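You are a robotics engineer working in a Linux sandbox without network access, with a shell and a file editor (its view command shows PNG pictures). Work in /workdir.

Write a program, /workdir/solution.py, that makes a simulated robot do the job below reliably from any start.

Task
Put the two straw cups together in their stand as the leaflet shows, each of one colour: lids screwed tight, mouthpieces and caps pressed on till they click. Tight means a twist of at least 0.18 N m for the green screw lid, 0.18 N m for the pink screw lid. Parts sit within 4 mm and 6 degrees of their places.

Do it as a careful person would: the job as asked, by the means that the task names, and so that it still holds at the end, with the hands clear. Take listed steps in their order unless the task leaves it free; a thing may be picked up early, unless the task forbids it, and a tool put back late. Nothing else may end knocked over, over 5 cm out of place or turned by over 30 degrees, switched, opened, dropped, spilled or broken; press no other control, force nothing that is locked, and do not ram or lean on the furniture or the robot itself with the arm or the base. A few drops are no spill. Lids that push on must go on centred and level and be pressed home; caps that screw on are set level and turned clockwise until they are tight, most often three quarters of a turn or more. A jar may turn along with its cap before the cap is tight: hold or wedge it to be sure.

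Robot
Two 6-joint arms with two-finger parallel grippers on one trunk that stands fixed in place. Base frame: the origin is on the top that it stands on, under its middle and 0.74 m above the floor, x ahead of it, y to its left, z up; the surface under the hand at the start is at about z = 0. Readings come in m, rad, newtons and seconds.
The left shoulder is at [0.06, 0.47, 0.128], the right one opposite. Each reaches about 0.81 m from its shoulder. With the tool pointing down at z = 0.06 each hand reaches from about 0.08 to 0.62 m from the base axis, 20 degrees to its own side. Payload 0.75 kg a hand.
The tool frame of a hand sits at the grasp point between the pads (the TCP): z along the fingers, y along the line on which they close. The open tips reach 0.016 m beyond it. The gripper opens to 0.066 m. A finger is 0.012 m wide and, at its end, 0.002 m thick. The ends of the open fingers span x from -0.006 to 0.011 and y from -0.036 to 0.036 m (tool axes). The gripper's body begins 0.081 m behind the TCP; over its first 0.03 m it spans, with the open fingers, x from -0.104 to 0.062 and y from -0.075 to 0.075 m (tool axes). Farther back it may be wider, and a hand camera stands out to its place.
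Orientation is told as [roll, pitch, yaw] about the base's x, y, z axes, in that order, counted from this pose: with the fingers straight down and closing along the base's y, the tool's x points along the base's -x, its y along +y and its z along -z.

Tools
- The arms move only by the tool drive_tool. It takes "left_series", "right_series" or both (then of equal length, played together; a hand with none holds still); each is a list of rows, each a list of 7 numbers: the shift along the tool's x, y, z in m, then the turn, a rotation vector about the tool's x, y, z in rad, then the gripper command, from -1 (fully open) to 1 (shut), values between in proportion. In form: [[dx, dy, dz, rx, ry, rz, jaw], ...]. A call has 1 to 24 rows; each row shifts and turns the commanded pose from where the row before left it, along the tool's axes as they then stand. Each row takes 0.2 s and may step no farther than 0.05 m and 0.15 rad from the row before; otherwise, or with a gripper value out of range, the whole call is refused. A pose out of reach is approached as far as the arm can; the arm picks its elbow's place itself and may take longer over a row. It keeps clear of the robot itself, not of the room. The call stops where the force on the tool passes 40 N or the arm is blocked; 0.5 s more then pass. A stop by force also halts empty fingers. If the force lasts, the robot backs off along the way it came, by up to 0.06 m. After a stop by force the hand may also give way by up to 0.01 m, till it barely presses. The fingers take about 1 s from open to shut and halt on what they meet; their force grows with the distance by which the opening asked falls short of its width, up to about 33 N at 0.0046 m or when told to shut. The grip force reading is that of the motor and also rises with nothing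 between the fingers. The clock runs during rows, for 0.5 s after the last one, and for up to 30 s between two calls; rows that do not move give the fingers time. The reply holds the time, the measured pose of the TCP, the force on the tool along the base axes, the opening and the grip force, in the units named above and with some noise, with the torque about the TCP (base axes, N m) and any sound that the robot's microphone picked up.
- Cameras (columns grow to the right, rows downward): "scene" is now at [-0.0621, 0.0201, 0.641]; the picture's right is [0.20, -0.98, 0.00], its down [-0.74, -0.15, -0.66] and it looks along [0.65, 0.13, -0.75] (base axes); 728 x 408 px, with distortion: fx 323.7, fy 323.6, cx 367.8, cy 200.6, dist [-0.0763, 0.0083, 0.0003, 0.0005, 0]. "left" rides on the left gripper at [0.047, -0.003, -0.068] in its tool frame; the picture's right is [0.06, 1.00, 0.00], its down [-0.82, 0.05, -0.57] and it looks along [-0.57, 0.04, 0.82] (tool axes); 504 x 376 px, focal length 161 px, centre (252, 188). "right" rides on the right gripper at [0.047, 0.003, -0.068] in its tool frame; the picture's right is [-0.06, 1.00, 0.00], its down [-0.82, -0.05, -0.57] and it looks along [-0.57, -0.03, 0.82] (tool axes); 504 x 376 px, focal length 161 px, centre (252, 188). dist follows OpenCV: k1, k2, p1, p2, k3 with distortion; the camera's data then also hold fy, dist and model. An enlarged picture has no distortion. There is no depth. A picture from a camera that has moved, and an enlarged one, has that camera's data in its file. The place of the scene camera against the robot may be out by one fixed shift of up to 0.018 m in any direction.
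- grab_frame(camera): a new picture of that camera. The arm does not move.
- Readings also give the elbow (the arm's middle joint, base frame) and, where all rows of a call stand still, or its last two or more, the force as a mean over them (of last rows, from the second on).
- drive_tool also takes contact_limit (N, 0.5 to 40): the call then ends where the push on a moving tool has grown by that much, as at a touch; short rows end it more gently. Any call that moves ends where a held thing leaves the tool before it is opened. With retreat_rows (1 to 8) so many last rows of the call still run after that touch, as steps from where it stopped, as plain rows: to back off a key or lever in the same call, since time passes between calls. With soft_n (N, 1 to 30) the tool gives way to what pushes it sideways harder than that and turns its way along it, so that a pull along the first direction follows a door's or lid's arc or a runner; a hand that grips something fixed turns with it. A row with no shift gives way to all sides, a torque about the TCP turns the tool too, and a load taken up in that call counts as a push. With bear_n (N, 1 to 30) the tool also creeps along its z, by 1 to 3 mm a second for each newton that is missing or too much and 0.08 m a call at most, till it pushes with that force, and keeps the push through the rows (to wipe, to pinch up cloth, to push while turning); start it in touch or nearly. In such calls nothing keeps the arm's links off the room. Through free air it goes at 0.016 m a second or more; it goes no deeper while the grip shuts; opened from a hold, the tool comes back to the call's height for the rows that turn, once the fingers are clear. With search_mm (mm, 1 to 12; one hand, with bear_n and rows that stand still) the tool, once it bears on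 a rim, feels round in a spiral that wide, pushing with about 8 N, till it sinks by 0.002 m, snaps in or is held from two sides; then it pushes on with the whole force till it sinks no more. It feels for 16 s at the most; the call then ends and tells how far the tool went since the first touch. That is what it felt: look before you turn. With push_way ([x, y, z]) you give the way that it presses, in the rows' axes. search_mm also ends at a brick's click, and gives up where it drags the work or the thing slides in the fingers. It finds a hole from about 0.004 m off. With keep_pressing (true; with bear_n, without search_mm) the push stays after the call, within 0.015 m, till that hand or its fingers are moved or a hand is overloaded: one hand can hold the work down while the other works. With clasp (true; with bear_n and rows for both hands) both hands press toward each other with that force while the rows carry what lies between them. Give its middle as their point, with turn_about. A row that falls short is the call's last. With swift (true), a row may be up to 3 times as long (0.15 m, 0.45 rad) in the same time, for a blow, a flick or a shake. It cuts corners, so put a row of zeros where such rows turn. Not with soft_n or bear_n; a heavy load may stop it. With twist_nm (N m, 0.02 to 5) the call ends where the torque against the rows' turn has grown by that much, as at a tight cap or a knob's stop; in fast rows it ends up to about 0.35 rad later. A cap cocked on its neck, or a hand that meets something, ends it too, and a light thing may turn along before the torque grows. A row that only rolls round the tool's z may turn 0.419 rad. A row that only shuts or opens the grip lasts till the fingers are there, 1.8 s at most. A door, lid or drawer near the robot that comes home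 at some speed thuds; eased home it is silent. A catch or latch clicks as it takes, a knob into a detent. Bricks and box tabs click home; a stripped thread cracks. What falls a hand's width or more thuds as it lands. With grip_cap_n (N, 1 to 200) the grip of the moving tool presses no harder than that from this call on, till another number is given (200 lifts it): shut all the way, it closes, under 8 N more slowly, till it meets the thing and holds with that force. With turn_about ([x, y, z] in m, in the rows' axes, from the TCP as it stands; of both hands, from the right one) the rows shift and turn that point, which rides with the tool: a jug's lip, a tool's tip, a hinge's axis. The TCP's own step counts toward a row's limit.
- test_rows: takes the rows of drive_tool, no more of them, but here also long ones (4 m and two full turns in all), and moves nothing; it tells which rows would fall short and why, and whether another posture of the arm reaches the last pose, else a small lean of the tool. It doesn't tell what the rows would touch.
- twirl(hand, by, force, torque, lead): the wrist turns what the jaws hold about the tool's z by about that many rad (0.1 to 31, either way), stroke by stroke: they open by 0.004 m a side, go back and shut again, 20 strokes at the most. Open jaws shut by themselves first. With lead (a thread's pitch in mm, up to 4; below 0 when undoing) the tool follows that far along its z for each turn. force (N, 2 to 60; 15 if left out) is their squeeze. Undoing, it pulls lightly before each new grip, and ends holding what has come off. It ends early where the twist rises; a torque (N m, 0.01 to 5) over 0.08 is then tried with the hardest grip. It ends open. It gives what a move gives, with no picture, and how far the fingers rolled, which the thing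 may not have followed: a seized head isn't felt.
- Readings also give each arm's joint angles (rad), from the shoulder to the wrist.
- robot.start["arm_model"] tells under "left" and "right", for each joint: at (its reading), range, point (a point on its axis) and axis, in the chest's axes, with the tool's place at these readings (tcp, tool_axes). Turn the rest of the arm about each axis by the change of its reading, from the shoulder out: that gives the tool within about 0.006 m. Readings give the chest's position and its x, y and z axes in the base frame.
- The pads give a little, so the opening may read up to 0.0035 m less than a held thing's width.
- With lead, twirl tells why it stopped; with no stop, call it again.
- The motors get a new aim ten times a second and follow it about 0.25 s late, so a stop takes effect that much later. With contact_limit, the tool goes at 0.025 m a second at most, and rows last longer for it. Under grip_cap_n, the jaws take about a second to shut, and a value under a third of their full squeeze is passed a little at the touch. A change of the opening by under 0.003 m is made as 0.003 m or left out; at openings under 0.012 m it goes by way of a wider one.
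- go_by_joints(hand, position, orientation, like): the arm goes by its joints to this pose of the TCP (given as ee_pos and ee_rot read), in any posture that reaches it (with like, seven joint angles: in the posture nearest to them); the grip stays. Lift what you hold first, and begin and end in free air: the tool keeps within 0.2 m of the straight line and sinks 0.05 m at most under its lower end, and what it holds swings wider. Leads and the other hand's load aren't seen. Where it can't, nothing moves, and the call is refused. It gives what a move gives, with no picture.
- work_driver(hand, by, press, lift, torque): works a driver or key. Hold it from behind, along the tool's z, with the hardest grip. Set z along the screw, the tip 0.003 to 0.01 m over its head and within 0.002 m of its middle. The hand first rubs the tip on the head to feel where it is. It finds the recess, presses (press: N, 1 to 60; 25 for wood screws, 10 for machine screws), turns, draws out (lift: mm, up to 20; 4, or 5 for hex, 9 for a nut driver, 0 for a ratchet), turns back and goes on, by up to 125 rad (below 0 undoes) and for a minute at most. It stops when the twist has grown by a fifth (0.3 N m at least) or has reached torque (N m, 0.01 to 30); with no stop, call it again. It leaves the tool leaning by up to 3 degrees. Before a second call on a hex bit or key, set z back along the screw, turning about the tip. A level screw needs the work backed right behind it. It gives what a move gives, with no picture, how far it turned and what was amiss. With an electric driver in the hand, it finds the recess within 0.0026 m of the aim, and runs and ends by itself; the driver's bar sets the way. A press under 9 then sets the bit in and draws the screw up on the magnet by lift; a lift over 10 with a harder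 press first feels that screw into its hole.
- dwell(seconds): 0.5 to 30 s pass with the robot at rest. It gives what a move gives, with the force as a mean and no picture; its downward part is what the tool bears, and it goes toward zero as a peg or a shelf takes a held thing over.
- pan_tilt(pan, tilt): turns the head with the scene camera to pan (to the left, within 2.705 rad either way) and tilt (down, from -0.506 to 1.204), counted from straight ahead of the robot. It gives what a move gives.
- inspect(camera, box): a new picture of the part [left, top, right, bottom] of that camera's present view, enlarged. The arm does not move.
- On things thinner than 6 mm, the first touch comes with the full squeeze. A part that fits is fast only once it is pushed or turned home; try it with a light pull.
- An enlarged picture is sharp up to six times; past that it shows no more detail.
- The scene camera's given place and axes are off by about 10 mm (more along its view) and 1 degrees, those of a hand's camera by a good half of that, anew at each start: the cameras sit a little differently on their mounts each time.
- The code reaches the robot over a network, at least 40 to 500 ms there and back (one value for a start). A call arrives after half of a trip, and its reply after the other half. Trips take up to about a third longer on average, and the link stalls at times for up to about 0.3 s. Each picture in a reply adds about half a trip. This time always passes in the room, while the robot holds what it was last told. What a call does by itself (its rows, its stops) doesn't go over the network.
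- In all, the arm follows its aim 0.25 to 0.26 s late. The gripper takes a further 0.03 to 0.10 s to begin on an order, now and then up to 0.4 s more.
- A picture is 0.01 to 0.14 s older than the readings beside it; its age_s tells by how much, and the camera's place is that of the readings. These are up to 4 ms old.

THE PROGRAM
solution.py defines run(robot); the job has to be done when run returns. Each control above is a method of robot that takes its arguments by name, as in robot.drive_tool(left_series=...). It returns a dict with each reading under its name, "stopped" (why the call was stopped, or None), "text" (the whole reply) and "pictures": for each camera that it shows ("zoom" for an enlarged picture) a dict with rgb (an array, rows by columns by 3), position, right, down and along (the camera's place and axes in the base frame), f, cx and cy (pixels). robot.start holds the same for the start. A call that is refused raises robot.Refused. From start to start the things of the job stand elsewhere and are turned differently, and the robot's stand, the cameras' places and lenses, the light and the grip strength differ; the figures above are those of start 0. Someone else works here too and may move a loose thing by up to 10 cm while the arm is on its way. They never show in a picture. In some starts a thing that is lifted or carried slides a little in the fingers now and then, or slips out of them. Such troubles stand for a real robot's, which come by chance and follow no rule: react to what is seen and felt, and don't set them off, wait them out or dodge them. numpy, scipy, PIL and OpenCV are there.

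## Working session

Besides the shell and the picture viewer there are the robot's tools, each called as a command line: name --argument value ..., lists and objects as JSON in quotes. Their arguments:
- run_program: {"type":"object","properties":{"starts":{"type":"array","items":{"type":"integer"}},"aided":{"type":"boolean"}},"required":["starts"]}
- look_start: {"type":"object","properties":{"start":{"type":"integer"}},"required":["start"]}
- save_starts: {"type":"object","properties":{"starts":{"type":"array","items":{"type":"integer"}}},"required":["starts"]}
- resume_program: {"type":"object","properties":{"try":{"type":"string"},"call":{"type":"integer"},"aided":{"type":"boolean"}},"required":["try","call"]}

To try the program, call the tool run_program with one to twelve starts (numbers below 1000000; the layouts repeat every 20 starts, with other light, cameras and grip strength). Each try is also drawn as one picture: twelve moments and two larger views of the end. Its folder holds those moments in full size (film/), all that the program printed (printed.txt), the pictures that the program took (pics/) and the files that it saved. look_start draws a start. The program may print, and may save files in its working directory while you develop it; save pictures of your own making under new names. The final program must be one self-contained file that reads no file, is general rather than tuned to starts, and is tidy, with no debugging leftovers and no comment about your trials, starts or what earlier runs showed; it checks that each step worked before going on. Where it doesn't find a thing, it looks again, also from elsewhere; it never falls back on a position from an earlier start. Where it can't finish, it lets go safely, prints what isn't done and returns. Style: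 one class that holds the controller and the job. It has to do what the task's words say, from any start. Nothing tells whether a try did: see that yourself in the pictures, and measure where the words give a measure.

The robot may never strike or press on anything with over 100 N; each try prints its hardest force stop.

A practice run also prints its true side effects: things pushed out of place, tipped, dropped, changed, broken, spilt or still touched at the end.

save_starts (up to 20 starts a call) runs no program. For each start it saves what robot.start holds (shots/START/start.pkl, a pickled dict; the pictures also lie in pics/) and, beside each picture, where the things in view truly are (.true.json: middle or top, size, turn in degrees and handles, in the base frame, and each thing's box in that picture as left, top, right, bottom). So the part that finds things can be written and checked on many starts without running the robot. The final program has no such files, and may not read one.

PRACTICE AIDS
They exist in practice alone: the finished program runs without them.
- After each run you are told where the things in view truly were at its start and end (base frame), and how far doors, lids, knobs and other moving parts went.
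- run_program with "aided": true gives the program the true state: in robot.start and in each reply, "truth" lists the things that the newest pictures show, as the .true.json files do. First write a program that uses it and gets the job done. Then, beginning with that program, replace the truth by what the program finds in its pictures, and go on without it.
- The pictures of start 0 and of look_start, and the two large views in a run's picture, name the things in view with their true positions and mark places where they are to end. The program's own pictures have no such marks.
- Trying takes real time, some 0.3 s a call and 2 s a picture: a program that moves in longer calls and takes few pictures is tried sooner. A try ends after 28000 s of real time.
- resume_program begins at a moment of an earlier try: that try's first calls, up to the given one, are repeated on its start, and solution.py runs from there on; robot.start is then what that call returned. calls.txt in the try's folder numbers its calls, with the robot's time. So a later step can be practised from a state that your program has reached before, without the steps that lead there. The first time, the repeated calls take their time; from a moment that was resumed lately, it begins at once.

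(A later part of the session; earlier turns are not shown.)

run_program --starts '[710,711,712,713,714,715,716,717,718,719]'

```text
start 710: the program ran to its end; ended at 1443 s after 918 calls; force stops 0; side effects: none; picture: runs/063_start710/film.png
truly, at the start (base frame, m): green cup middle [0.235, -0.005, 0.055], turned 27.0 degrees; green handle ring middle [0.497, 0.288, 0.024], turned -35.0 degrees; green valve straw middle [0.373, 0.125, 0.027], turned 15.0 degrees; pink cup middle [0.232, -0.246, 0.055], turned 167.0 degrees; pink handle ring middle [0.438, -0.335, 0.039], turned -90.0 degrees; pink valve straw middle [0.203, -0.137, 0.057], turned -26.0 degrees; green screw lid middle [0.105, 0.09, 0.014], turned -69.0 degrees; green mouthpiece middle [0.261, -0.081, 0.017], turned -155.0 degrees; green dust cap middle [0.27, 0.146, 0.031], turned -40.0 degrees; pink screw lid middle [0.275, -0.34, 0.023], turned -90.0 degrees; pink mouthpiece middle [0.207, -0.355, 0.008], turned 154.0 degrees; pink dust cap middle [0.523, -0.353, 0.022], turned 156.0 degrees; yellow t-shirt middle [0.335, 0.568, 0.032], its own corners (two of the hem, then the upper outer ends) [[0.34, 0.489, 0.001], [0.332, 0.561, 0.001], [0.434, 0.617, 0.001], [0.259, 0.513, 0.001]], the middle of its top edge [0.358, 0.652, 0.005], 21% lying open; white cup stand middle [0.36, -0.05, 0.024], turned -90.0 degrees; straw cup board middle [0.36, -0.05, 0.044], turned -90.0 degrees; straw cup leaflet middle [0.627, -0.072, 0.133], turned -92.0 degrees
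truly, at the end (base frame, m): green cup middle [0.359, 0.019, 0.065], turned 41.0 degrees; green handle ring middle [0.359, 0.02, 0.074], turned -91.0 degrees; pink cup middle [0.359, -0.117, 0.065], turned 165.0 degrees; pink handle ring middle [0.358, -0.117, 0.074], turned -89.0 degrees; green screw lid middle [0.359, 0.019, 0.111], turned 141.0 degrees; green dust cap middle [0.359, 0.019, 0.145], turned 77.0 degrees; pink screw lid middle [0.359, -0.117, 0.111], turned 106.0 degrees; pink dust cap middle [0.359, -0.117, 0.145], turned -84.0 degrees; yellow t-shirt middle [0.335, 0.568, 0.032], its own corners (two of the hem, then the upper outer ends) [[0.34, 0.489, 0.001], [0.332, 0.561, 0.001], [0.434, 0.617, 0.001], [0.259, 0.513, 0.001]], the middle of its top edge [0.358, 0.652, 0.005], 21% lying open

start 711: the program ran to its end; ended at 1044 s after 910 calls; force stops 0; side effects: none; picture: runs/063_start711/film.png
truly, at the start (base frame, m): green cup middle [0.26, 0.138, 0.055], turned -4.0 degrees; green handle ring middle [0.532, 0.299, 0.024], turned -80.0 degrees; green valve straw middle [0.198, 0.012, 0.057], turned -4.0 degrees; pink cup middle [0.103, -0.044, 0.046], turned 116.0 degrees; pink handle ring middle [0.438, -0.285, 0.039], turned -90.0 degrees; pink valve straw middle [0.452, -0.053, 0.027], turned 43.0 degrees; green screw lid middle [0.381, 0.336, 0.023], turned -78.0 degrees; green mouthpiece middle [0.181, 0.189, 0.008], turned -66.0 degrees; green dust cap middle [0.456, 0.118, 0.031], turned 37.0 degrees; pink screw lid middle [0.275, -0.29, 0.023], turned -90.0 degrees; pink mouthpiece middle [0.19, 0.258, 0.008], turned 0.0 degrees; pink dust cap middle [0.191, -0.257, 0.022], turned -30.0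 degrees; white cup stand middle [0.36, 0.0, 0.024], turned -90.0 degrees; straw cup board middle [0.36, 0.0, 0.044], turned -90.0 degrees; straw cup leaflet middle [0.641, -0.006, 0.133], turned -89.0 degrees
truly, at the end (base frame, m): green cup middle [0.361, 0.069, 0.065], turned 6.0 degrees; green handle ring middle [0.361, 0.069, 0.074], turned -90.0 degrees; green valve straw middle [0.36, 0.069, 0.088], turned 27.0 degrees; pink cup middle [0.358, -0.068, 0.065], turned 88.0 degrees; pink handle ring middle [0.358, -0.068, 0.074], turned -88.0 degrees; green screw lid middle [0.361, 0.069, 0.111], turned 67.0 degrees; green mouthpiece middle [0.36, 0.069, 0.146], turned 34.0 degrees; green dust cap middle [0.361, 0.069, 0.145], turned 75.0 degrees; pink screw lid middle [0.358, -0.068, 0.111], turned 102.0 degrees; pink mouthpiece middle [0.357, -0.068, 0.146], turned 58.0 degrees; pink dust cap middle [0.358, -0.068, 0.145], turned -95.0 degrees; yellow t-shirt middle [0.335, 0.618, 0.032], its own corners (two of the hem, then the upper outer ends) [[0.34, 0.539, 0.001], [0.332, 0.611, 0.001], [0.434, 0.667, 0.001], [0.259, 0.563, 0.001]], the middle of its top edge [0.358, 0.702, 0.005], 21% lying open
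Setback: the pink valve straw has turned in the fingers.

start 712: the program ran to its end; ended at 1148 s after 901 calls; force stops 0; side effects: none; picture: runs/063_start712/film.png
truly, at the start (base frame, m): green cup middle [0.351, 0.23, 0.055], turned 63.0 degrees; green handle ring middle [0.495, 0.425, 0.016], turned -6.0 degrees; green valve straw middle [0.196, 0.304, 0.057], turned 53.0 degrees; pink cup middle [0.464, 0.094, 0.055], turned 93.0 degrees; pink handle ring middle [0.438, -0.235, 0.039], turned -90.0 degrees; pink valve straw middle [0.37, -0.116, 0.027], turned 29.0 degrees; green screw lid middle [0.306, 0.329, 0.023], turned -45.0 degrees; green mouthpiece middle [0.188, 0.119, 0.008], turned 10.0 degrees; green dust cap middle [0.264, 0.062, 0.031], turned 13.0 degrees; pink screw lid middle [0.275, -0.24, 0.023], turned -90.0 degrees; pink mouthpiece middle [0.185, 0.193, 0.008], turned -28.0 degrees; pink dust cap middle [0.522, -0.244, 0.022], turned -12.0 degrees; white cup stand middle [0.36, 0.05, 0.024], turned -90.0 degrees; straw cup board middle [0.36, 0.05, 0.044], turned -90.0 degrees; straw cup leaflet middle [0.641, 0.062, 0.133], turned -91.0 degrees; yellow t-shirt middle [0.336, 0.668, 0.032], its own corners (two of the hem, then the upper outer ends) [[0.34, 0.589, 0.001], [0.332, 0.661, 0.001], [0.434, 0.717, 0.001], [0.259, 0.613, 0.001]], the middle of its top edge [0.359, 0.752, 0.005], 21% lying open
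truly, at the end (base frame, m): green cup middle [0.36, 0.117, 0.065], turned 69.0 degrees; green handle ring middle [0.361, 0.117, 0.074], turned -90.0 degrees; pink cup middle [0.359, -0.019, 0.065], turned 75.0 degrees; pink handle ring middle [0.358, -0.019, 0.074], turned -91.0 degrees; green screw lid middle [0.36, 0.117, 0.111], turned 122.0 degrees; green dust cap middle [0.36, 0.117, 0.145], turned 33.0 degrees; pink screw lid middle [0.359, -0.019, 0.111], turned 85.0 degrees; pink dust cap middle [0.359, -0.019, 0.145], turned -88.0 degrees; yellow t-shirt middle [0.336, 0.668, 0.032], its own corners (two of the hem, then the upper outer ends) [[0.34, 0.589, 0.001], [0.332, 0.661, 0.001], [0.434, 0.717, 0.001], [0.259, 0.613, 0.001]], the middle of its top edge [0.359, 0.752, 0.005], 21% lying open

start 713: the program ran to its end; ended at 1331 s after 974 calls; force stops 0; side effects: none; picture: runs/063_start713/film.png
truly, at the start (base frame, m): green cup middle [0.078, 0.113, 0.046], turned 124.0 degrees; green handle ring middle [0.348, 0.317, 0.022], turned -125.0 degrees; green valve straw middle [0.164, 0.013, 0.057], turned -90.0 degrees; pink cup middle [0.283, -0.445, 0.046], turned -78.0 degrees; pink handle ring middle [0.388, -0.335, 0.039], turned -90.0 degrees; pink valve straw middle [0.44, -0.085, 0.027], turned -93.0 degrees; green screw lid middle [0.316, 0.189, 0.023], turned 103.0 degrees; green dust cap middle [0.143, -0.106, 0.022], turned 180.0 degrees; pink screw lid middle [0.225, -0.34, 0.023], turned -90.0 degrees; pink mouthpiece middle [0.201, 0.172, 0.017], turned 74.0 degrees; pink dust cap middle [0.309, -0.335, 0.031], turned 3.0 degrees; white cup stand middle [0.31, -0.05, 0.024], turned -90.0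 degrees; straw cup board middle [0.31, -0.05, 0.044], turned -90.0 degrees; straw cup leaflet middle [0.588, -0.066, 0.133], turned -89.0 degrees
truly, at the end (base frame, m): green cup middle [0.309, 0.02, 0.065], turned 145.0 degrees; green handle ring middle [0.31, 0.02, 0.074], turned -89.0 degrees; pink cup middle [0.309, -0.118, 0.065], turned -35.0 degrees; pink handle ring middle [0.309, -0.118, 0.074], turned -88.0 degrees; green screw lid middle [0.309, 0.02, 0.111], turned 9.0 degrees; green dust cap middle [0.309, 0.02, 0.145], turned -76.0 degrees; pink screw lid middle [0.309, -0.118, 0.111], turned 39.0 degrees; pink mouthpiece middle [0.308, -0.119, 0.146], turned 48.0 degrees; pink dust cap middle [0.309, -0.118, 0.145], turned -31.0 degrees; yellow t-shirt middle [0.285, 0.568, 0.032], its own corners (two of the hem, then the upper outer ends) [[0.29, 0.489, 0.001], [0.282, 0.561, 0.001], [0.384, 0.617, 0.001], [0.209, 0.513, 0.001]], the middle of its top edge [0.308, 0.652, 0.005], 21% lying open
Setback: the fingers missed the pink screw lid.
Setback: the green mouthpiece is nowhere to be seen.
Setback: the green mouthpiece isn't where it should be.

start 714: the program ran to its end; ended at 1027 s after 904 calls; force stops 0; side effects: none; picture: runs/063_start714/film.png
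truly, at the start (base frame, m): green cup middle [0.482, 0.229, 0.055], turned -19.0 degrees; green handle ring middle [0.442, 0.38, 0.019], turned -57.0 degrees; green valve straw middle [0.221, 0.007, 0.021], turned 89.0 degrees; pink cup middle [0.329, -0.202, 0.055], turned 66.0 degrees; pink handle ring middle [0.438, -0.285, 0.039], turned -90.0 degrees; pink valve straw middle [0.219, -0.045, 0.024], turned 84.0 degrees; green screw lid middle [0.123, 0.271, 0.014], turned 159.0 degrees; green mouthpiece middle [0.257, 0.125, 0.017], turned 5.0 degrees; green dust cap middle [0.179, 0.157, 0.022], turned -7.0 degrees; pink screw lid middle [0.275, -0.29, 0.023], turned -90.0 degrees; pink mouthpiece middle [0.282, -0.042, 0.017], turned -163.0 degrees; pink dust cap middle [0.19, -0.326, 0.022], turned -102.0 degrees; white cup stand middle [0.36, 0.0, 0.024], turned -90.0 degrees; straw cup board middle [0.36, 0.0, 0.044], turned -90.0 degrees; straw cup leaflet middle [0.635, 0.0, 0.133], turned -90.0 degrees
truly, at the end (base frame, m): green cup middle [0.359, 0.069, 0.065], turned -48.0 degrees; green handle ring middle [0.36, 0.069, 0.074], turned -89.0 degrees; pink cup middle [0.358, -0.067, 0.065], turned 66.0 degrees; pink handle ring middle [0.359, -0.067, 0.074], turned -90.0 degrees; green screw lid middle [0.359, 0.069, 0.111], turned -10.0 degrees; green dust cap middle [0.359, 0.069, 0.145], turned 31.0 degrees; pink screw lid middle [0.358, -0.067, 0.111], turned 99.0 degrees; pink dust cap middle [0.358, -0.067, 0.145], turned -56.0 degrees; yellow t-shirt middle [0.335, 0.618, 0.032], its own corners (two of the hem, then the upper outer ends) [[0.34, 0.539, 0.001], [0.332, 0.611, 0.001], [0.434, 0.667, 0.001], [0.259, 0.563, 0.001]],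 the middle of its top edge [0.358, 0.702, 0.005], 21% lying open

start 715: the program ran to its end; ended at 1128 s after 907 calls; force stops 0; side effects: none; picture: runs/063_start715/film.png
truly, at the start (base frame, m): green cup middle [0.203, 0.204, 0.055], turned 87.0 degrees; green handle ring middle [0.318, 0.435, 0.019], turned 128.0 degrees; green valve straw middle [0.448, 0.136, 0.024], turned -126.0 degrees; pink cup middle [0.21, -0.086, 0.055], turned 83.0 degrees; pink handle ring middle [0.388, -0.235, 0.039], turned -90.0 degrees; pink valve straw middle [0.445, 0.045, 0.024], turned -57.0 degrees; green screw lid middle [0.125, 0.182, 0.014], turned -179.0 degrees; green mouthpiece middle [0.329, -0.143, 0.017], turned 14.0 degrees; green dust cap middle [0.475, 0.306, 0.022], turned -70.0 degrees; pink screw lid middle [0.225, -0.24, 0.023], turned -90.0 degrees; pink mouthpiece middle [0.33, -0.302, 0.017], turned 167.0 degrees; pink dust cap middle [0.139, -0.188, 0.022], turned -84.0 degrees; white cup stand middle [0.31, 0.05, 0.024], turned -90.0 degrees; straw cup board middle [0.31, 0.05, 0.044], turned -90.0 degrees; straw cup leaflet middle [0.585, 0.05, 0.133], turned -90.0 degrees
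truly, at the end (base frame, m): green cup middle [0.308, 0.118, 0.065], turned 91.0 degrees; green handle ring middle [0.307, 0.118, 0.074], turned 89.0 degrees; pink cup middle [0.308, -0.019, 0.065], turned 75.0 degrees; pink handle ring middle [0.309, -0.019, 0.074], turned -90.0 degrees; green screw lid middle [0.308, 0.118, 0.111], turned 27.0 degrees; green dust cap middle [0.308, 0.118, 0.145], turned 98.0 degrees; pink screw lid middle [0.308, -0.019, 0.111], turned -16.0 degrees; pink dust cap middle [0.308, -0.019, 0.145], turned -107.0 degrees; yellow t-shirt middle [0.286, 0.668, 0.032], its own corners (two of the hem, then the upper outer ends) [[0.29, 0.589, 0.001], [0.282, 0.661, 0.001], [0.384, 0.717, 0.001], [0.209, 0.613, 0.001]], the middle of its top edge [0.309, 0.752, 0.005], 21% lying open
Setback: the pink cup has slipped out.

start 716: the program ran to its end; ended at 1022 s after 896 calls; force stops 0; side effects: none; picture: runs/063_start716/film.png
truly, at the start (base frame, m): green cup middle [0.25, 0.222, 0.055], turned -49.0 degrees; green handle ring middle [0.326, 0.423, 0.028], turned -70.0 degrees; green valve straw middle [0.463, 0.196, 0.018], turned -32.0 degrees; pink cup middle [0.536, -0.215, 0.046], turned 14.0 degrees; pink handle ring middle [0.388, -0.235, 0.039], turned -90.0 degrees; pink valve straw middle [0.192, -0.329, 0.057], turned -161.0 degrees; green screw lid middle [0.116, 0.288, 0.014], turned -105.0 degrees; green mouthpiece middle [0.451, 0.126, 0.012], turned -46.0 degrees; green dust cap middle [0.468, 0.384, 0.025], turned 30.0 degrees; pink screw lid middle [0.225, -0.24, 0.023], turned -90.0 degrees; pink mouthpiece middle [0.161, 0.046, 0.011], turned 146.0 degrees; pink dust cap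 middle [0.233, 0.069, 0.031], turned 6.0 degrees; white cup stand middle [0.31, 0.05, 0.024], turned -90.0 degrees; straw cup board middle [0.31, 0.05, 0.044], turned -90.0 degrees; straw cup leaflet middle [0.585, 0.05, 0.133], turned -90.0 degrees
truly, at the end (base frame, m): green cup middle [0.308, 0.117, 0.065], turned -47.0 degrees; green handle ring middle [0.309, 0.117, 0.074], turned -90.0 degrees; pink cup middle [0.308, -0.02, 0.065], turned 68.0 degrees; pink handle ring middle [0.307, -0.02, 0.074], turned -90.0 degrees; green screw lid middle [0.308, 0.117, 0.111], turned 89.0 degrees; green dust cap middle [0.308, 0.117, 0.145], turned 40.0 degrees; pink screw lid middle [0.308, -0.02, 0.111], turned -21.0 degrees; pink dust cap middle [0.308, -0.02, 0.145], turned -108.0 degrees; yellow t-shirt middle [0.285, 0.668, 0.032], its own corners (two of the hem, then the upper outer ends) [[0.29, 0.589, 0.001], [0.282, 0.661, 0.001], [0.384, 0.717, 0.001], [0.209, 0.613, 0.001]], the middle of its top edge [0.308, 0.752, 0.005], 21% lying open

start 717: the program ran to its end; ended at 1008 s after 898 calls; force stops 0; side effects: none; picture: runs/063_start717/film.png
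truly, at the start (base frame, m): green cup middle [0.298, 0.218, 0.055], turned -116.0 degrees; green handle ring middle [0.367, 0.436, 0.019], turned 36.0 degrees; green valve straw middle [0.459, 0.165, 0.018], turned -16.0 degrees; pink cup middle [0.193, -0.089, 0.055], turned -110.0 degrees; pink handle ring middle [0.388, -0.235, 0.039], turned -90.0 degrees; pink valve straw middle [0.41, 0.018, 0.027], turned -48.0 degrees; green screw lid middle [0.075, 0.234, 0.014], turned -8.0 degrees; green mouthpiece middle [0.301, -0.135, 0.017], turned -11.0 degrees; green dust cap middle [0.131, 0.32, 0.022], turned 170.0 degrees; pink screw lid middle [0.225, -0.24, 0.023], turned -90.0 degrees; pink mouthpiece middle [0.263, 0.29, 0.017], turned -65.0 degrees; pink dust cap middle [0.146, -0.286, 0.022], turned -9.0 degrees; white cup stand middle [0.31, 0.05, 0.024], turned -90.0 degrees; straw cup board middle [0.31, 0.05, 0.044], turned -90.0 degrees; straw cup leaflet middle [0.594, 0.031, 0.133], turned -90.0 degrees
truly, at the end (base frame, m): green cup middle [0.309, 0.12, 0.065], turned -125.0 degrees; green handle ring middle [0.309, 0.119, 0.074], turned -89.0 degrees; pink cup middle [0.309, -0.018, 0.065], turned -146.0 degrees; pink handle ring middle [0.31, -0.018, 0.074], turned -90.0 degrees; green screw lid middle [0.309, 0.12, 0.111], turned -162.0 degrees; green dust cap middle [0.309, 0.12, 0.145], turned -169.0 degrees; pink screw lid middle [0.309, -0.018, 0.111], turned -10.0 degrees; pink dust cap middle [0.309, -0.018, 0.145], turned -97.0 degrees; yellow t-shirt middle [0.286, 0.668, 0.032], its own corners (two of the hem, then the upper outer ends) [[0.29, 0.589, 0.001], [0.282, 0.661, 0.001], [0.384, 0.717, 0.001], [0.209, 0.613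, 0.001]], the middle of its top edge [0.309, 0.752, 0.005], 21% lying open

start 718: the program ran to its end; ended at 1263 s after 902 calls; force stops 0; side effects: none; picture: runs/063_start718/film.png
truly, at the start (base frame, m): green cup middle [0.278, 0.218, 0.055], turned -102.0 degrees; green handle ring middle [0.509, 0.381, 0.024], turned -72.0 degrees; green valve straw middle [0.51, 0.231, 0.021], turned -90.0 degrees; pink cup middle [0.092, -0.042, 0.046], turned -89.0 degrees; pink handle ring middle [0.438, -0.235, 0.039], turned -90.0 degrees; pink valve straw middle [0.382, -0.128, 0.027], turned 123.0 degrees; green screw lid middle [0.233, 0.325, 0.023], turned 154.0 degrees; green mouthpiece middle [0.182, -0.084, 0.008], turned 99.0 degrees; green dust cap middle [0.24, 0.131, 0.031], turned -76.0 degrees; pink screw lid middle [0.275, -0.24, 0.023], turned -90.0 degrees; pink mouthpiece middle [0.205, -0.044, 0.008], turned -69.0 degrees; pink dust cap middle [0.175, -0.246, 0.022], turned 141.0 degrees; white cup stand middle [0.36, 0.05, 0.024], turned -90.0 degrees; straw cup board middle [0.36, 0.05, 0.044], turned -90.0 degrees; straw cup leaflet middle [0.639, 0.068, 0.133], turned -91.0 degrees; yellow t-shirt middle [0.336, 0.668, 0.032], its own corners (two of the hem, then the upper outer ends) [[0.34, 0.589, 0.001], [0.332, 0.661, 0.001], [0.434, 0.717, 0.001], [0.259, 0.613, 0.001]], the middle of its top edge [0.359, 0.752, 0.005], 21% lying open
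truly, at the end (base frame, m): green cup middle [0.358, 0.119, 0.065], turned -98.0 degrees; green handle ring middle [0.359, 0.12, 0.074], turned -89.0 degrees; pink cup middle [0.358, -0.017, 0.065], turned -120.0 degrees; pink handle ring middle [0.36, -0.016, 0.074], turned -90.0 degrees; green screw lid middle [0.358, 0.119, 0.111], turned -39.0 degrees; green dust cap middle [0.358, 0.119, 0.145], turned 85.0 degrees; pink screw lid middle [0.358, -0.017, 0.111], turned 99.0 degrees; pink dust cap middle [0.358, -0.017, 0.145], turned -82.0 degrees; yellow t-shirt middle [0.336, 0.668, 0.032], its own corners (two of the hem, then the upper outer ends) [[0.34, 0.589, 0.001], [0.332, 0.661, 0.001], [0.434, 0.717, 0.001], [0.259, 0.613, 0.001]], the middle of its top edge [0.359, 0.752, 0.005], 21% lying open

start 719: the program ran to its end; ended at 1253 s after 871 calls; force stops 0; side effects: none; picture: runs/063_start719/film.png
truly, at the start (base frame, m): green cup middle [0.088, 0.261, 0.029], turned 94.0 degrees; green handle ring middle [0.388, 0.335, 0.039], turned -90.0 degrees; green valve straw middle [0.409, 0.099, 0.027], turned 130.0 degrees; pink cup middle [0.314, -0.123, 0.055], turned -110.0 degrees; pink handle ring middle [0.388, -0.235, 0.039], turned -90.0 degrees; pink valve straw middle [0.168, -0.017, 0.057], turned -159.0 degrees; green screw lid middle [0.253, 0.217, 0.023], turned 18.0 degrees; green mouthpiece middle [0.182, 0.171, 0.017], turned -135.0 degrees; green dust cap middle [0.287, 0.342, 0.031], turned 174.0 degrees; pink screw lid middle [0.225, -0.24, 0.023], turned -90.0 degrees; pink mouthpiece middle [0.438, -0.05, 0.017], turned -113.0 degrees; pink dust cap middle [0.43, 0.017, 0.031], turned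 138.0 degrees; white cup stand middle [0.31, 0.05, 0.024], turned -90.0 degrees; straw cup board middle [0.31, 0.05, 0.044], turned -90.0 degrees; straw cup leaflet middle [0.585, 0.05, 0.133], turned -90.0 degrees
truly, at the end (base frame, m): green cup middle [0.309, 0.118, 0.065], turned -133.0 degrees; green handle ring middle [0.308, 0.118, 0.074], turned -90.0 degrees; pink cup middle [0.308, -0.019, 0.065], turned -101.0 degrees; pink handle ring middle [0.309, -0.019, 0.074], turned -89.0 degrees; green screw lid middle [0.309, 0.118, 0.111], turned 171.0 degrees; green dust cap middle [0.309, 0.118, 0.145], turned 60.0 degrees; pink screw lid middle [0.308, -0.019, 0.111], turned -7.0 degrees; pink mouthpiece middle [0.308, -0.019, 0.146], turned 173.0 degrees; pink dust cap middle [0.308, -0.019, 0.145], turned 49.0 degrees; yellow t-shirt middle [0.286, 0.668, 0.032], its own corners (two of the hem, then the upper outer ends) [[0.29, 0.589, 0.001], [0.282, 0.661, 0.001], [0.384, 0.717, 0.001], [0.209, 0.613, 0.001]], the middle of its top edge [0.309, 0.752, 0.005], 21% lying open
```

```bash
cd /workdir; cmp solution.py final_v5.py && echo same; cd tools; python3 fin.py precap '063_*' /tmp/b.jpg; ls -d ../*/063_* ../063_* 2>/dev/null | head -20; cat fin.py | head -80
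```

```text
same
../runs/063_start710
../runs/063_start711
../runs/063_start712
../runs/063_start713
../runs/063_start714
../runs/063_start715
../runs/063_start716
../runs/063_start717
../runs/063_start718
../runs/063_start719
"""fin.py: helpers for final (log-less) runs.
 fin.py surveys GLOB | fin.py span RUN A B OUT | fin.py precap GLOB OUT"""
import sys,glob,json,os,numpy as np,cv2
def calls(d):
    L=[l.split() for l in open(d+'/calls.txt')]
    pics=sorted((p for p in glob.glob(d+'/pics/*.png') if not os.path.basename(p).startswith('000')),key=lambda p:int(os.path.basename(p).split('_')[0]))
    shot=[l for l in L if l[3] in('inspect','grab_frame')]
    assert len(shot)==len(pics),(len(shot),len(pics))
    return L,{int(l[0]):(float(l[1]),p) for l,p in zip(shot,pics)}
def surveys(L):
    s=[];i=0
    while i<len(L):
        j=i
        while j<len(L) and L[j][3]=='inspect': j+=1
        if j-i>=4: s.append(int(L[j-4][0]))
        i=max(j,i+1)
    return s
def tile(ims,cols,out):
    while len(ims)%cols: ims.append(0*ims[0])
    cv2.imwrite(out,np.vstack([np.hstack(ims[i:i+cols]) for i in range(0,len(ims),cols)]))
def lab(p,t,size=(380,250)):
    im=cv2.resize(cv2.imread(p) if isinstance(p,str) else p,size,interpolation=cv2.INTER_AREA)
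    cv2.putText(im,t,(3,15),0,0.5,(0,255,255),1); return im
if __name__=='__main__':
    m=sys.argv[1]
    if m=='surveys':
        for d in sorted(glob.glob('/workdir/runs/'+sys.argv[2])):
            L,P=calls(d); s=surveys(L); print(os.path.basename(d),len(s),[(a,b) for a,b in zip(s,s[1:]) if b-a<36],np.diff(s))
    if m=='span':
        ims=[]
        for spec in sys.argv[3:]:
            run,a,b=spec.split(':'); L,P=calls('/workdir/runs/'+run)
            ims+=[lab(p,f'{run[-3:]} #{n} {t:.0f}s') for n,(t,p) in P.items() if int(a)<=n<=int(b)]
        tile(ims,4,sys.argv[2])
    if m=='precap':
        ims=[]
        for d in sorted(glob.glob('/workdir/runs/'+sys.argv[2])):
            L,P=calls(d)
            s=[a for a in surveys(L) if all('scene' in json.load(open(P[a+k][1][:-4]+'.json')).get('camera','scene') for k in range(4)) and len({tuple(np.round(json.load(open(P[a+k][1][:-4]+'.json'))['position'],2)) for k in range(4)})==1]
            a=[x for x,y in zip(s,s[1:]) if y-x>=58][-2]
            start=int(d.split('start')[-1])
            T=[x for cam in('scene','left','right') for x in json.load(open(f'/workdir/shots/{start%20}/pics/000_{cam}.true.json'))['things']]
            c=np.array(next((x['centre'] for x in T if 'cup stand' in x['name']),[0.31, 0.05, 0.024]));c[2]=0.11
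            for dy in (0.068,-0.068):
                best=None
                for k in range(4):
                    p=P[a+k][1];j=json.load(open(p[:-4]+'.json'));im=cv2.imread(p)
                    v=c+[0,dy,0]-np.array(j['position']);z=v@j['along']
                    u,w=j['cx']+j['f']*(v@j['right'])/z,j['cy']+j['f']*(v@j['down'])/z
                    room=min(u,w,im.shape[1]-u,im.shape[0]-w)
                    if best is None or room>best[0]: best=(room,im,u,w,j['f']/z*0.065)
                _,im,u,w,r=best
                crop=cv2.resize(cv2.getRectSubPix(im,(int(2*r),int(2*r)),(float(u),float(w))),(240,240),interpolation=cv2.INTER_CUBIC)
                ims.append(lab(crop,f'{start} #{a}',(240,240)))
        tile(ims,6,sys.argv[3])
```

View /tmp/b.jpg

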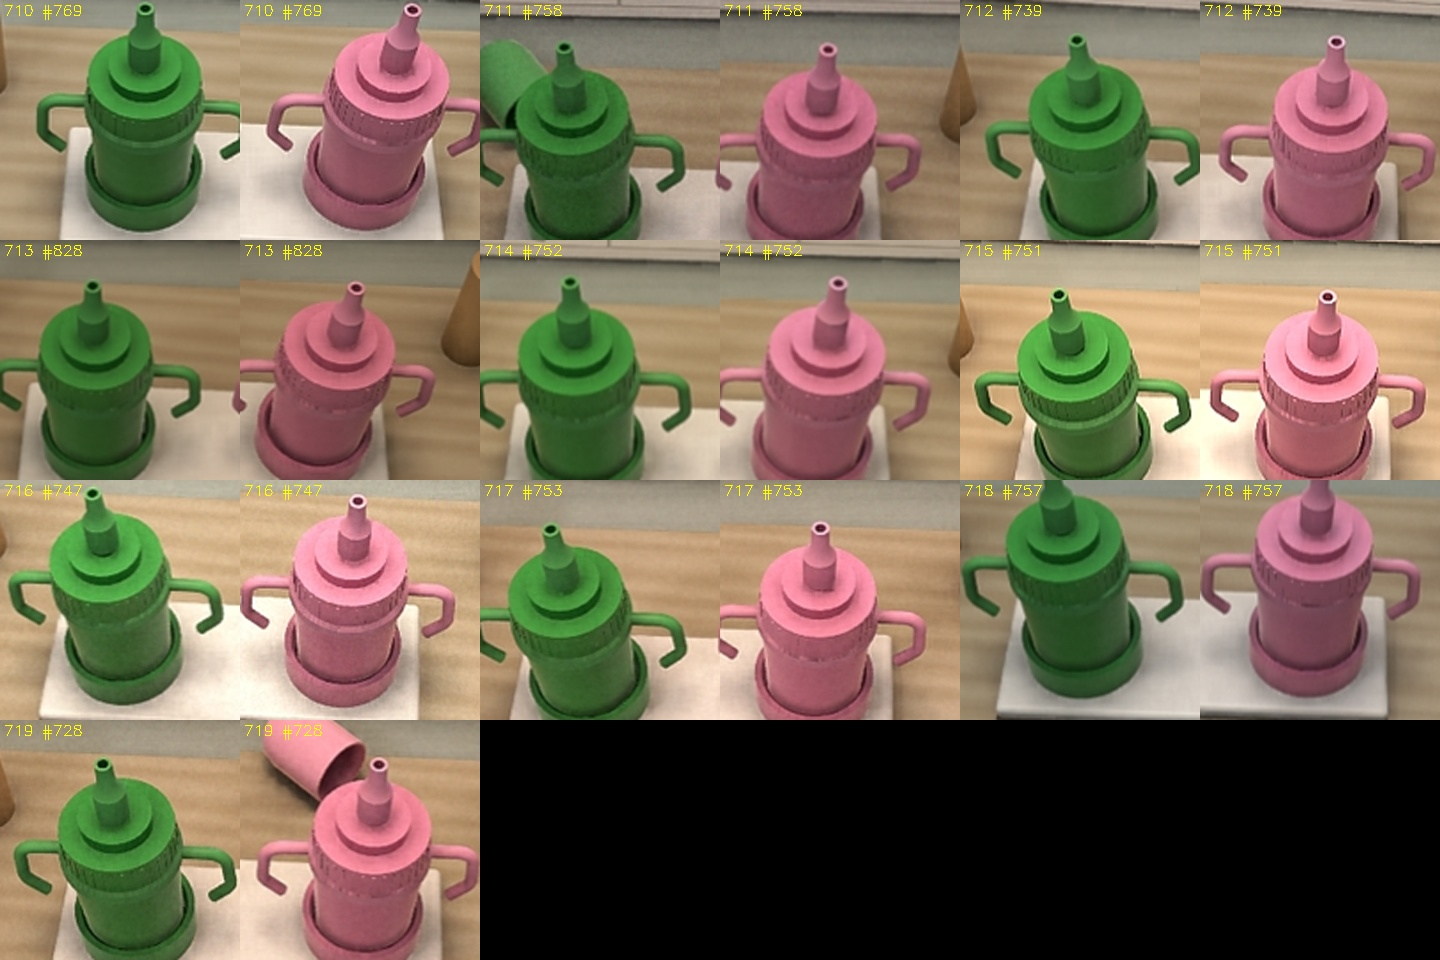

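```bash
cd /workdir/tools; python3 fin.py surveys '063_*'; for s in 711 713 715; do echo == $s; cat ../runs/063_start$s/printed.txt | head -30; ls ../runs/063_start$s; done
```

```text
063_start710 15 [(273, 295)] [ 48  50  57  59  54  22  50  42 120 113  77  72  71  75]
063_start711 15 [(313, 330), (330, 363)] [ 49  52  60  54  52  41  17  33 122 115  79  79  74  75]
063_start712 14 [] [ 47  55  54  51  51  40  43 110 128  75  80  86  73]
063_start713 17 [(462, 478), (599, 633), (633, 666)] [ 46  53  55  63  50  39  40 111  16 121  34  33  80  82  68  75]
063_start714 14 [] [ 45  54  58  50  53  50  44 126 118  73  76  78  71]
063_start715 15 [(102, 116)] [ 46  51  14  56  48  52  48  40 112 123  83  73  74  79]
063_start716 14 [] [ 46  50  62  48  51  41  39 125 123  83  74  76  70]
063_start717 14 [] [ 46  52  50  55  56  42  46 120 116  87  78  72  70]
063_start718 15 [(319, 344)] [ 49  51  64  55  51  44  25  41 114 107  77  74  70  72]
063_start719 14 [] [ 45  60  50  49  49  43  42 115 113  80  77  66  74]
== 711
Setback: the pink valve straw has turned in the fingers.
calls.txt
film
film.png
pics
printed.txt
solution.py
== 713
Setback: the fingers missed the pink screw lid.
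Setback: the green mouthpiece is nowhere to be seen.
Setback: the green mouthpiece isn't where it should be.
calls.txt
film
film.png
pics
printed.txt
solution.py
== 715
Setback: the pink cup has slipped out.
calls.txt
film
film.png
pics
printed.txt
solution.py
```

```bash
cd /workdir/tools; python3 fin.py span /tmp/a.jpg 063_start713:599:700; python3 fin.py span /tmp/c.jpg 063_start715:78:122 063_start713:458:482; sed -n '595,700p' ../runs/063_start713/calls.txt | awk '{printf "%s:%s:%s ", $1,$2,$4}' | fold -w 200; python3 -c "
import cv2
for f in 'ac': print(cv2.imread('/tmp/%s.jpg'%f).shape)"
```

```text
595:814.1:drive_tool 596:814.3:inspect 597:814.7:inspect 598:819.0:drive_tool 599:819.2:inspect 600:819.6:inspect 601:819.9:inspect 602:820.3:inspect 603:825.6:drive_tool 604:825.8:grab_frame 605:828.
4:drive_tool 606:828.7:grab_frame 607:831.1:drive_tool 608:831.4:grab_frame 609:833.8:drive_tool 610:834.1:grab_frame 611:836.7:drive_tool 612:837.1:grab_frame 613:840.1:drive_tool 614:840.4:grab_fram
e 615:843.7:drive_tool 616:848.5:drive_tool 617:848.7:grab_frame 618:851.4:drive_tool 619:851.6:grab_frame 620:854.1:drive_tool 621:854.3:grab_frame 622:856.8:drive_tool 623:857.0:grab_frame 624:859.7
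:drive_tool 625:859.9:grab_frame 626:863.0:drive_tool 627:863.2:grab_frame 628:866.5:drive_tool 629:870.9:drive_tool 630:871.1:inspect 631:871.4:inspect 632:877.5:drive_tool 633:877.7:inspect 634:878.
0:inspect 635:878.3:inspect 636:878.7:inspect 637:884.0:drive_tool 638:884.2:grab_frame 639:886.9:drive_tool 640:887.1:grab_frame 641:889.6:drive_tool 642:889.9:grab_frame 643:892.4:drive_tool 644:892
.7:grab_frame 645:895.4:drive_tool 646:895.6:grab_frame 647:897.8:drive_tool 648:902.0:drive_tool 649:902.3:inspect 650:902.6:grab_frame 651:904.8:drive_tool 652:906.5:drive_tool 653:907.7:drive_tool 
654:910.8:drive_tool 655:912.9:drive_tool 656:913.1:inspect 657:913.5:inspect 658:919.3:drive_tool 659:921.6:drive_tool 660:922.8:drive_tool 661:923.9:drive_tool 662:925.2:drive_tool 663:927.0:drive_t
ool 664:929.3:drive_tool 665:934.9:drive_tool 666:935.1:inspect 667:935.4:inspect 668:935.8:inspect 669:936.1:inspect 670:941.6:drive_tool 671:941.8:inspect 672:942.1:grab_frame 673:944.3:drive_tool 6
74:946.2:drive_tool 675:947.3:drive_tool 676:948.5:drive_tool 677:949.6:drive_tool 678:950.7:drive_tool 679:951.8:drive_tool 680:953.0:drive_tool 681:955.7:drive_tool 682:957.8:drive_tool 683:958.0:in
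spect 684:958.4:inspect 685:962.2:drive_tool 686:965.6:drive_tool 687:965.8:inspect 688:966.1:inspect 689:968.7:drive_tool 690:968.9:inspect 691:969.3:inspect 692:970.7:drive_tool 693:971.8:drive_tool
 694:972.9:drive_tool 695:974.1:drive_tool 696:975.2:drive_tool 697:975.4:inspect 698:975.8:inspect 699:977.2:drive_tool 700:978.3:drive_tool (3000, 1520, 3)
(1750, 1520, 3)
```

```bash
cd /workdir/tools; python3 fin.py span /tmp/a.jpg 063_start713:478:481 063_start713:599:602 063_start713:630:636  063_start713:649:650 063_start713:656:657 063_start713:666:672 ; python3 -c "
import cv2
print(cv2.imread('/tmp/a.jpg').shape)"
```

```text
(1500, 1520, 3)
```

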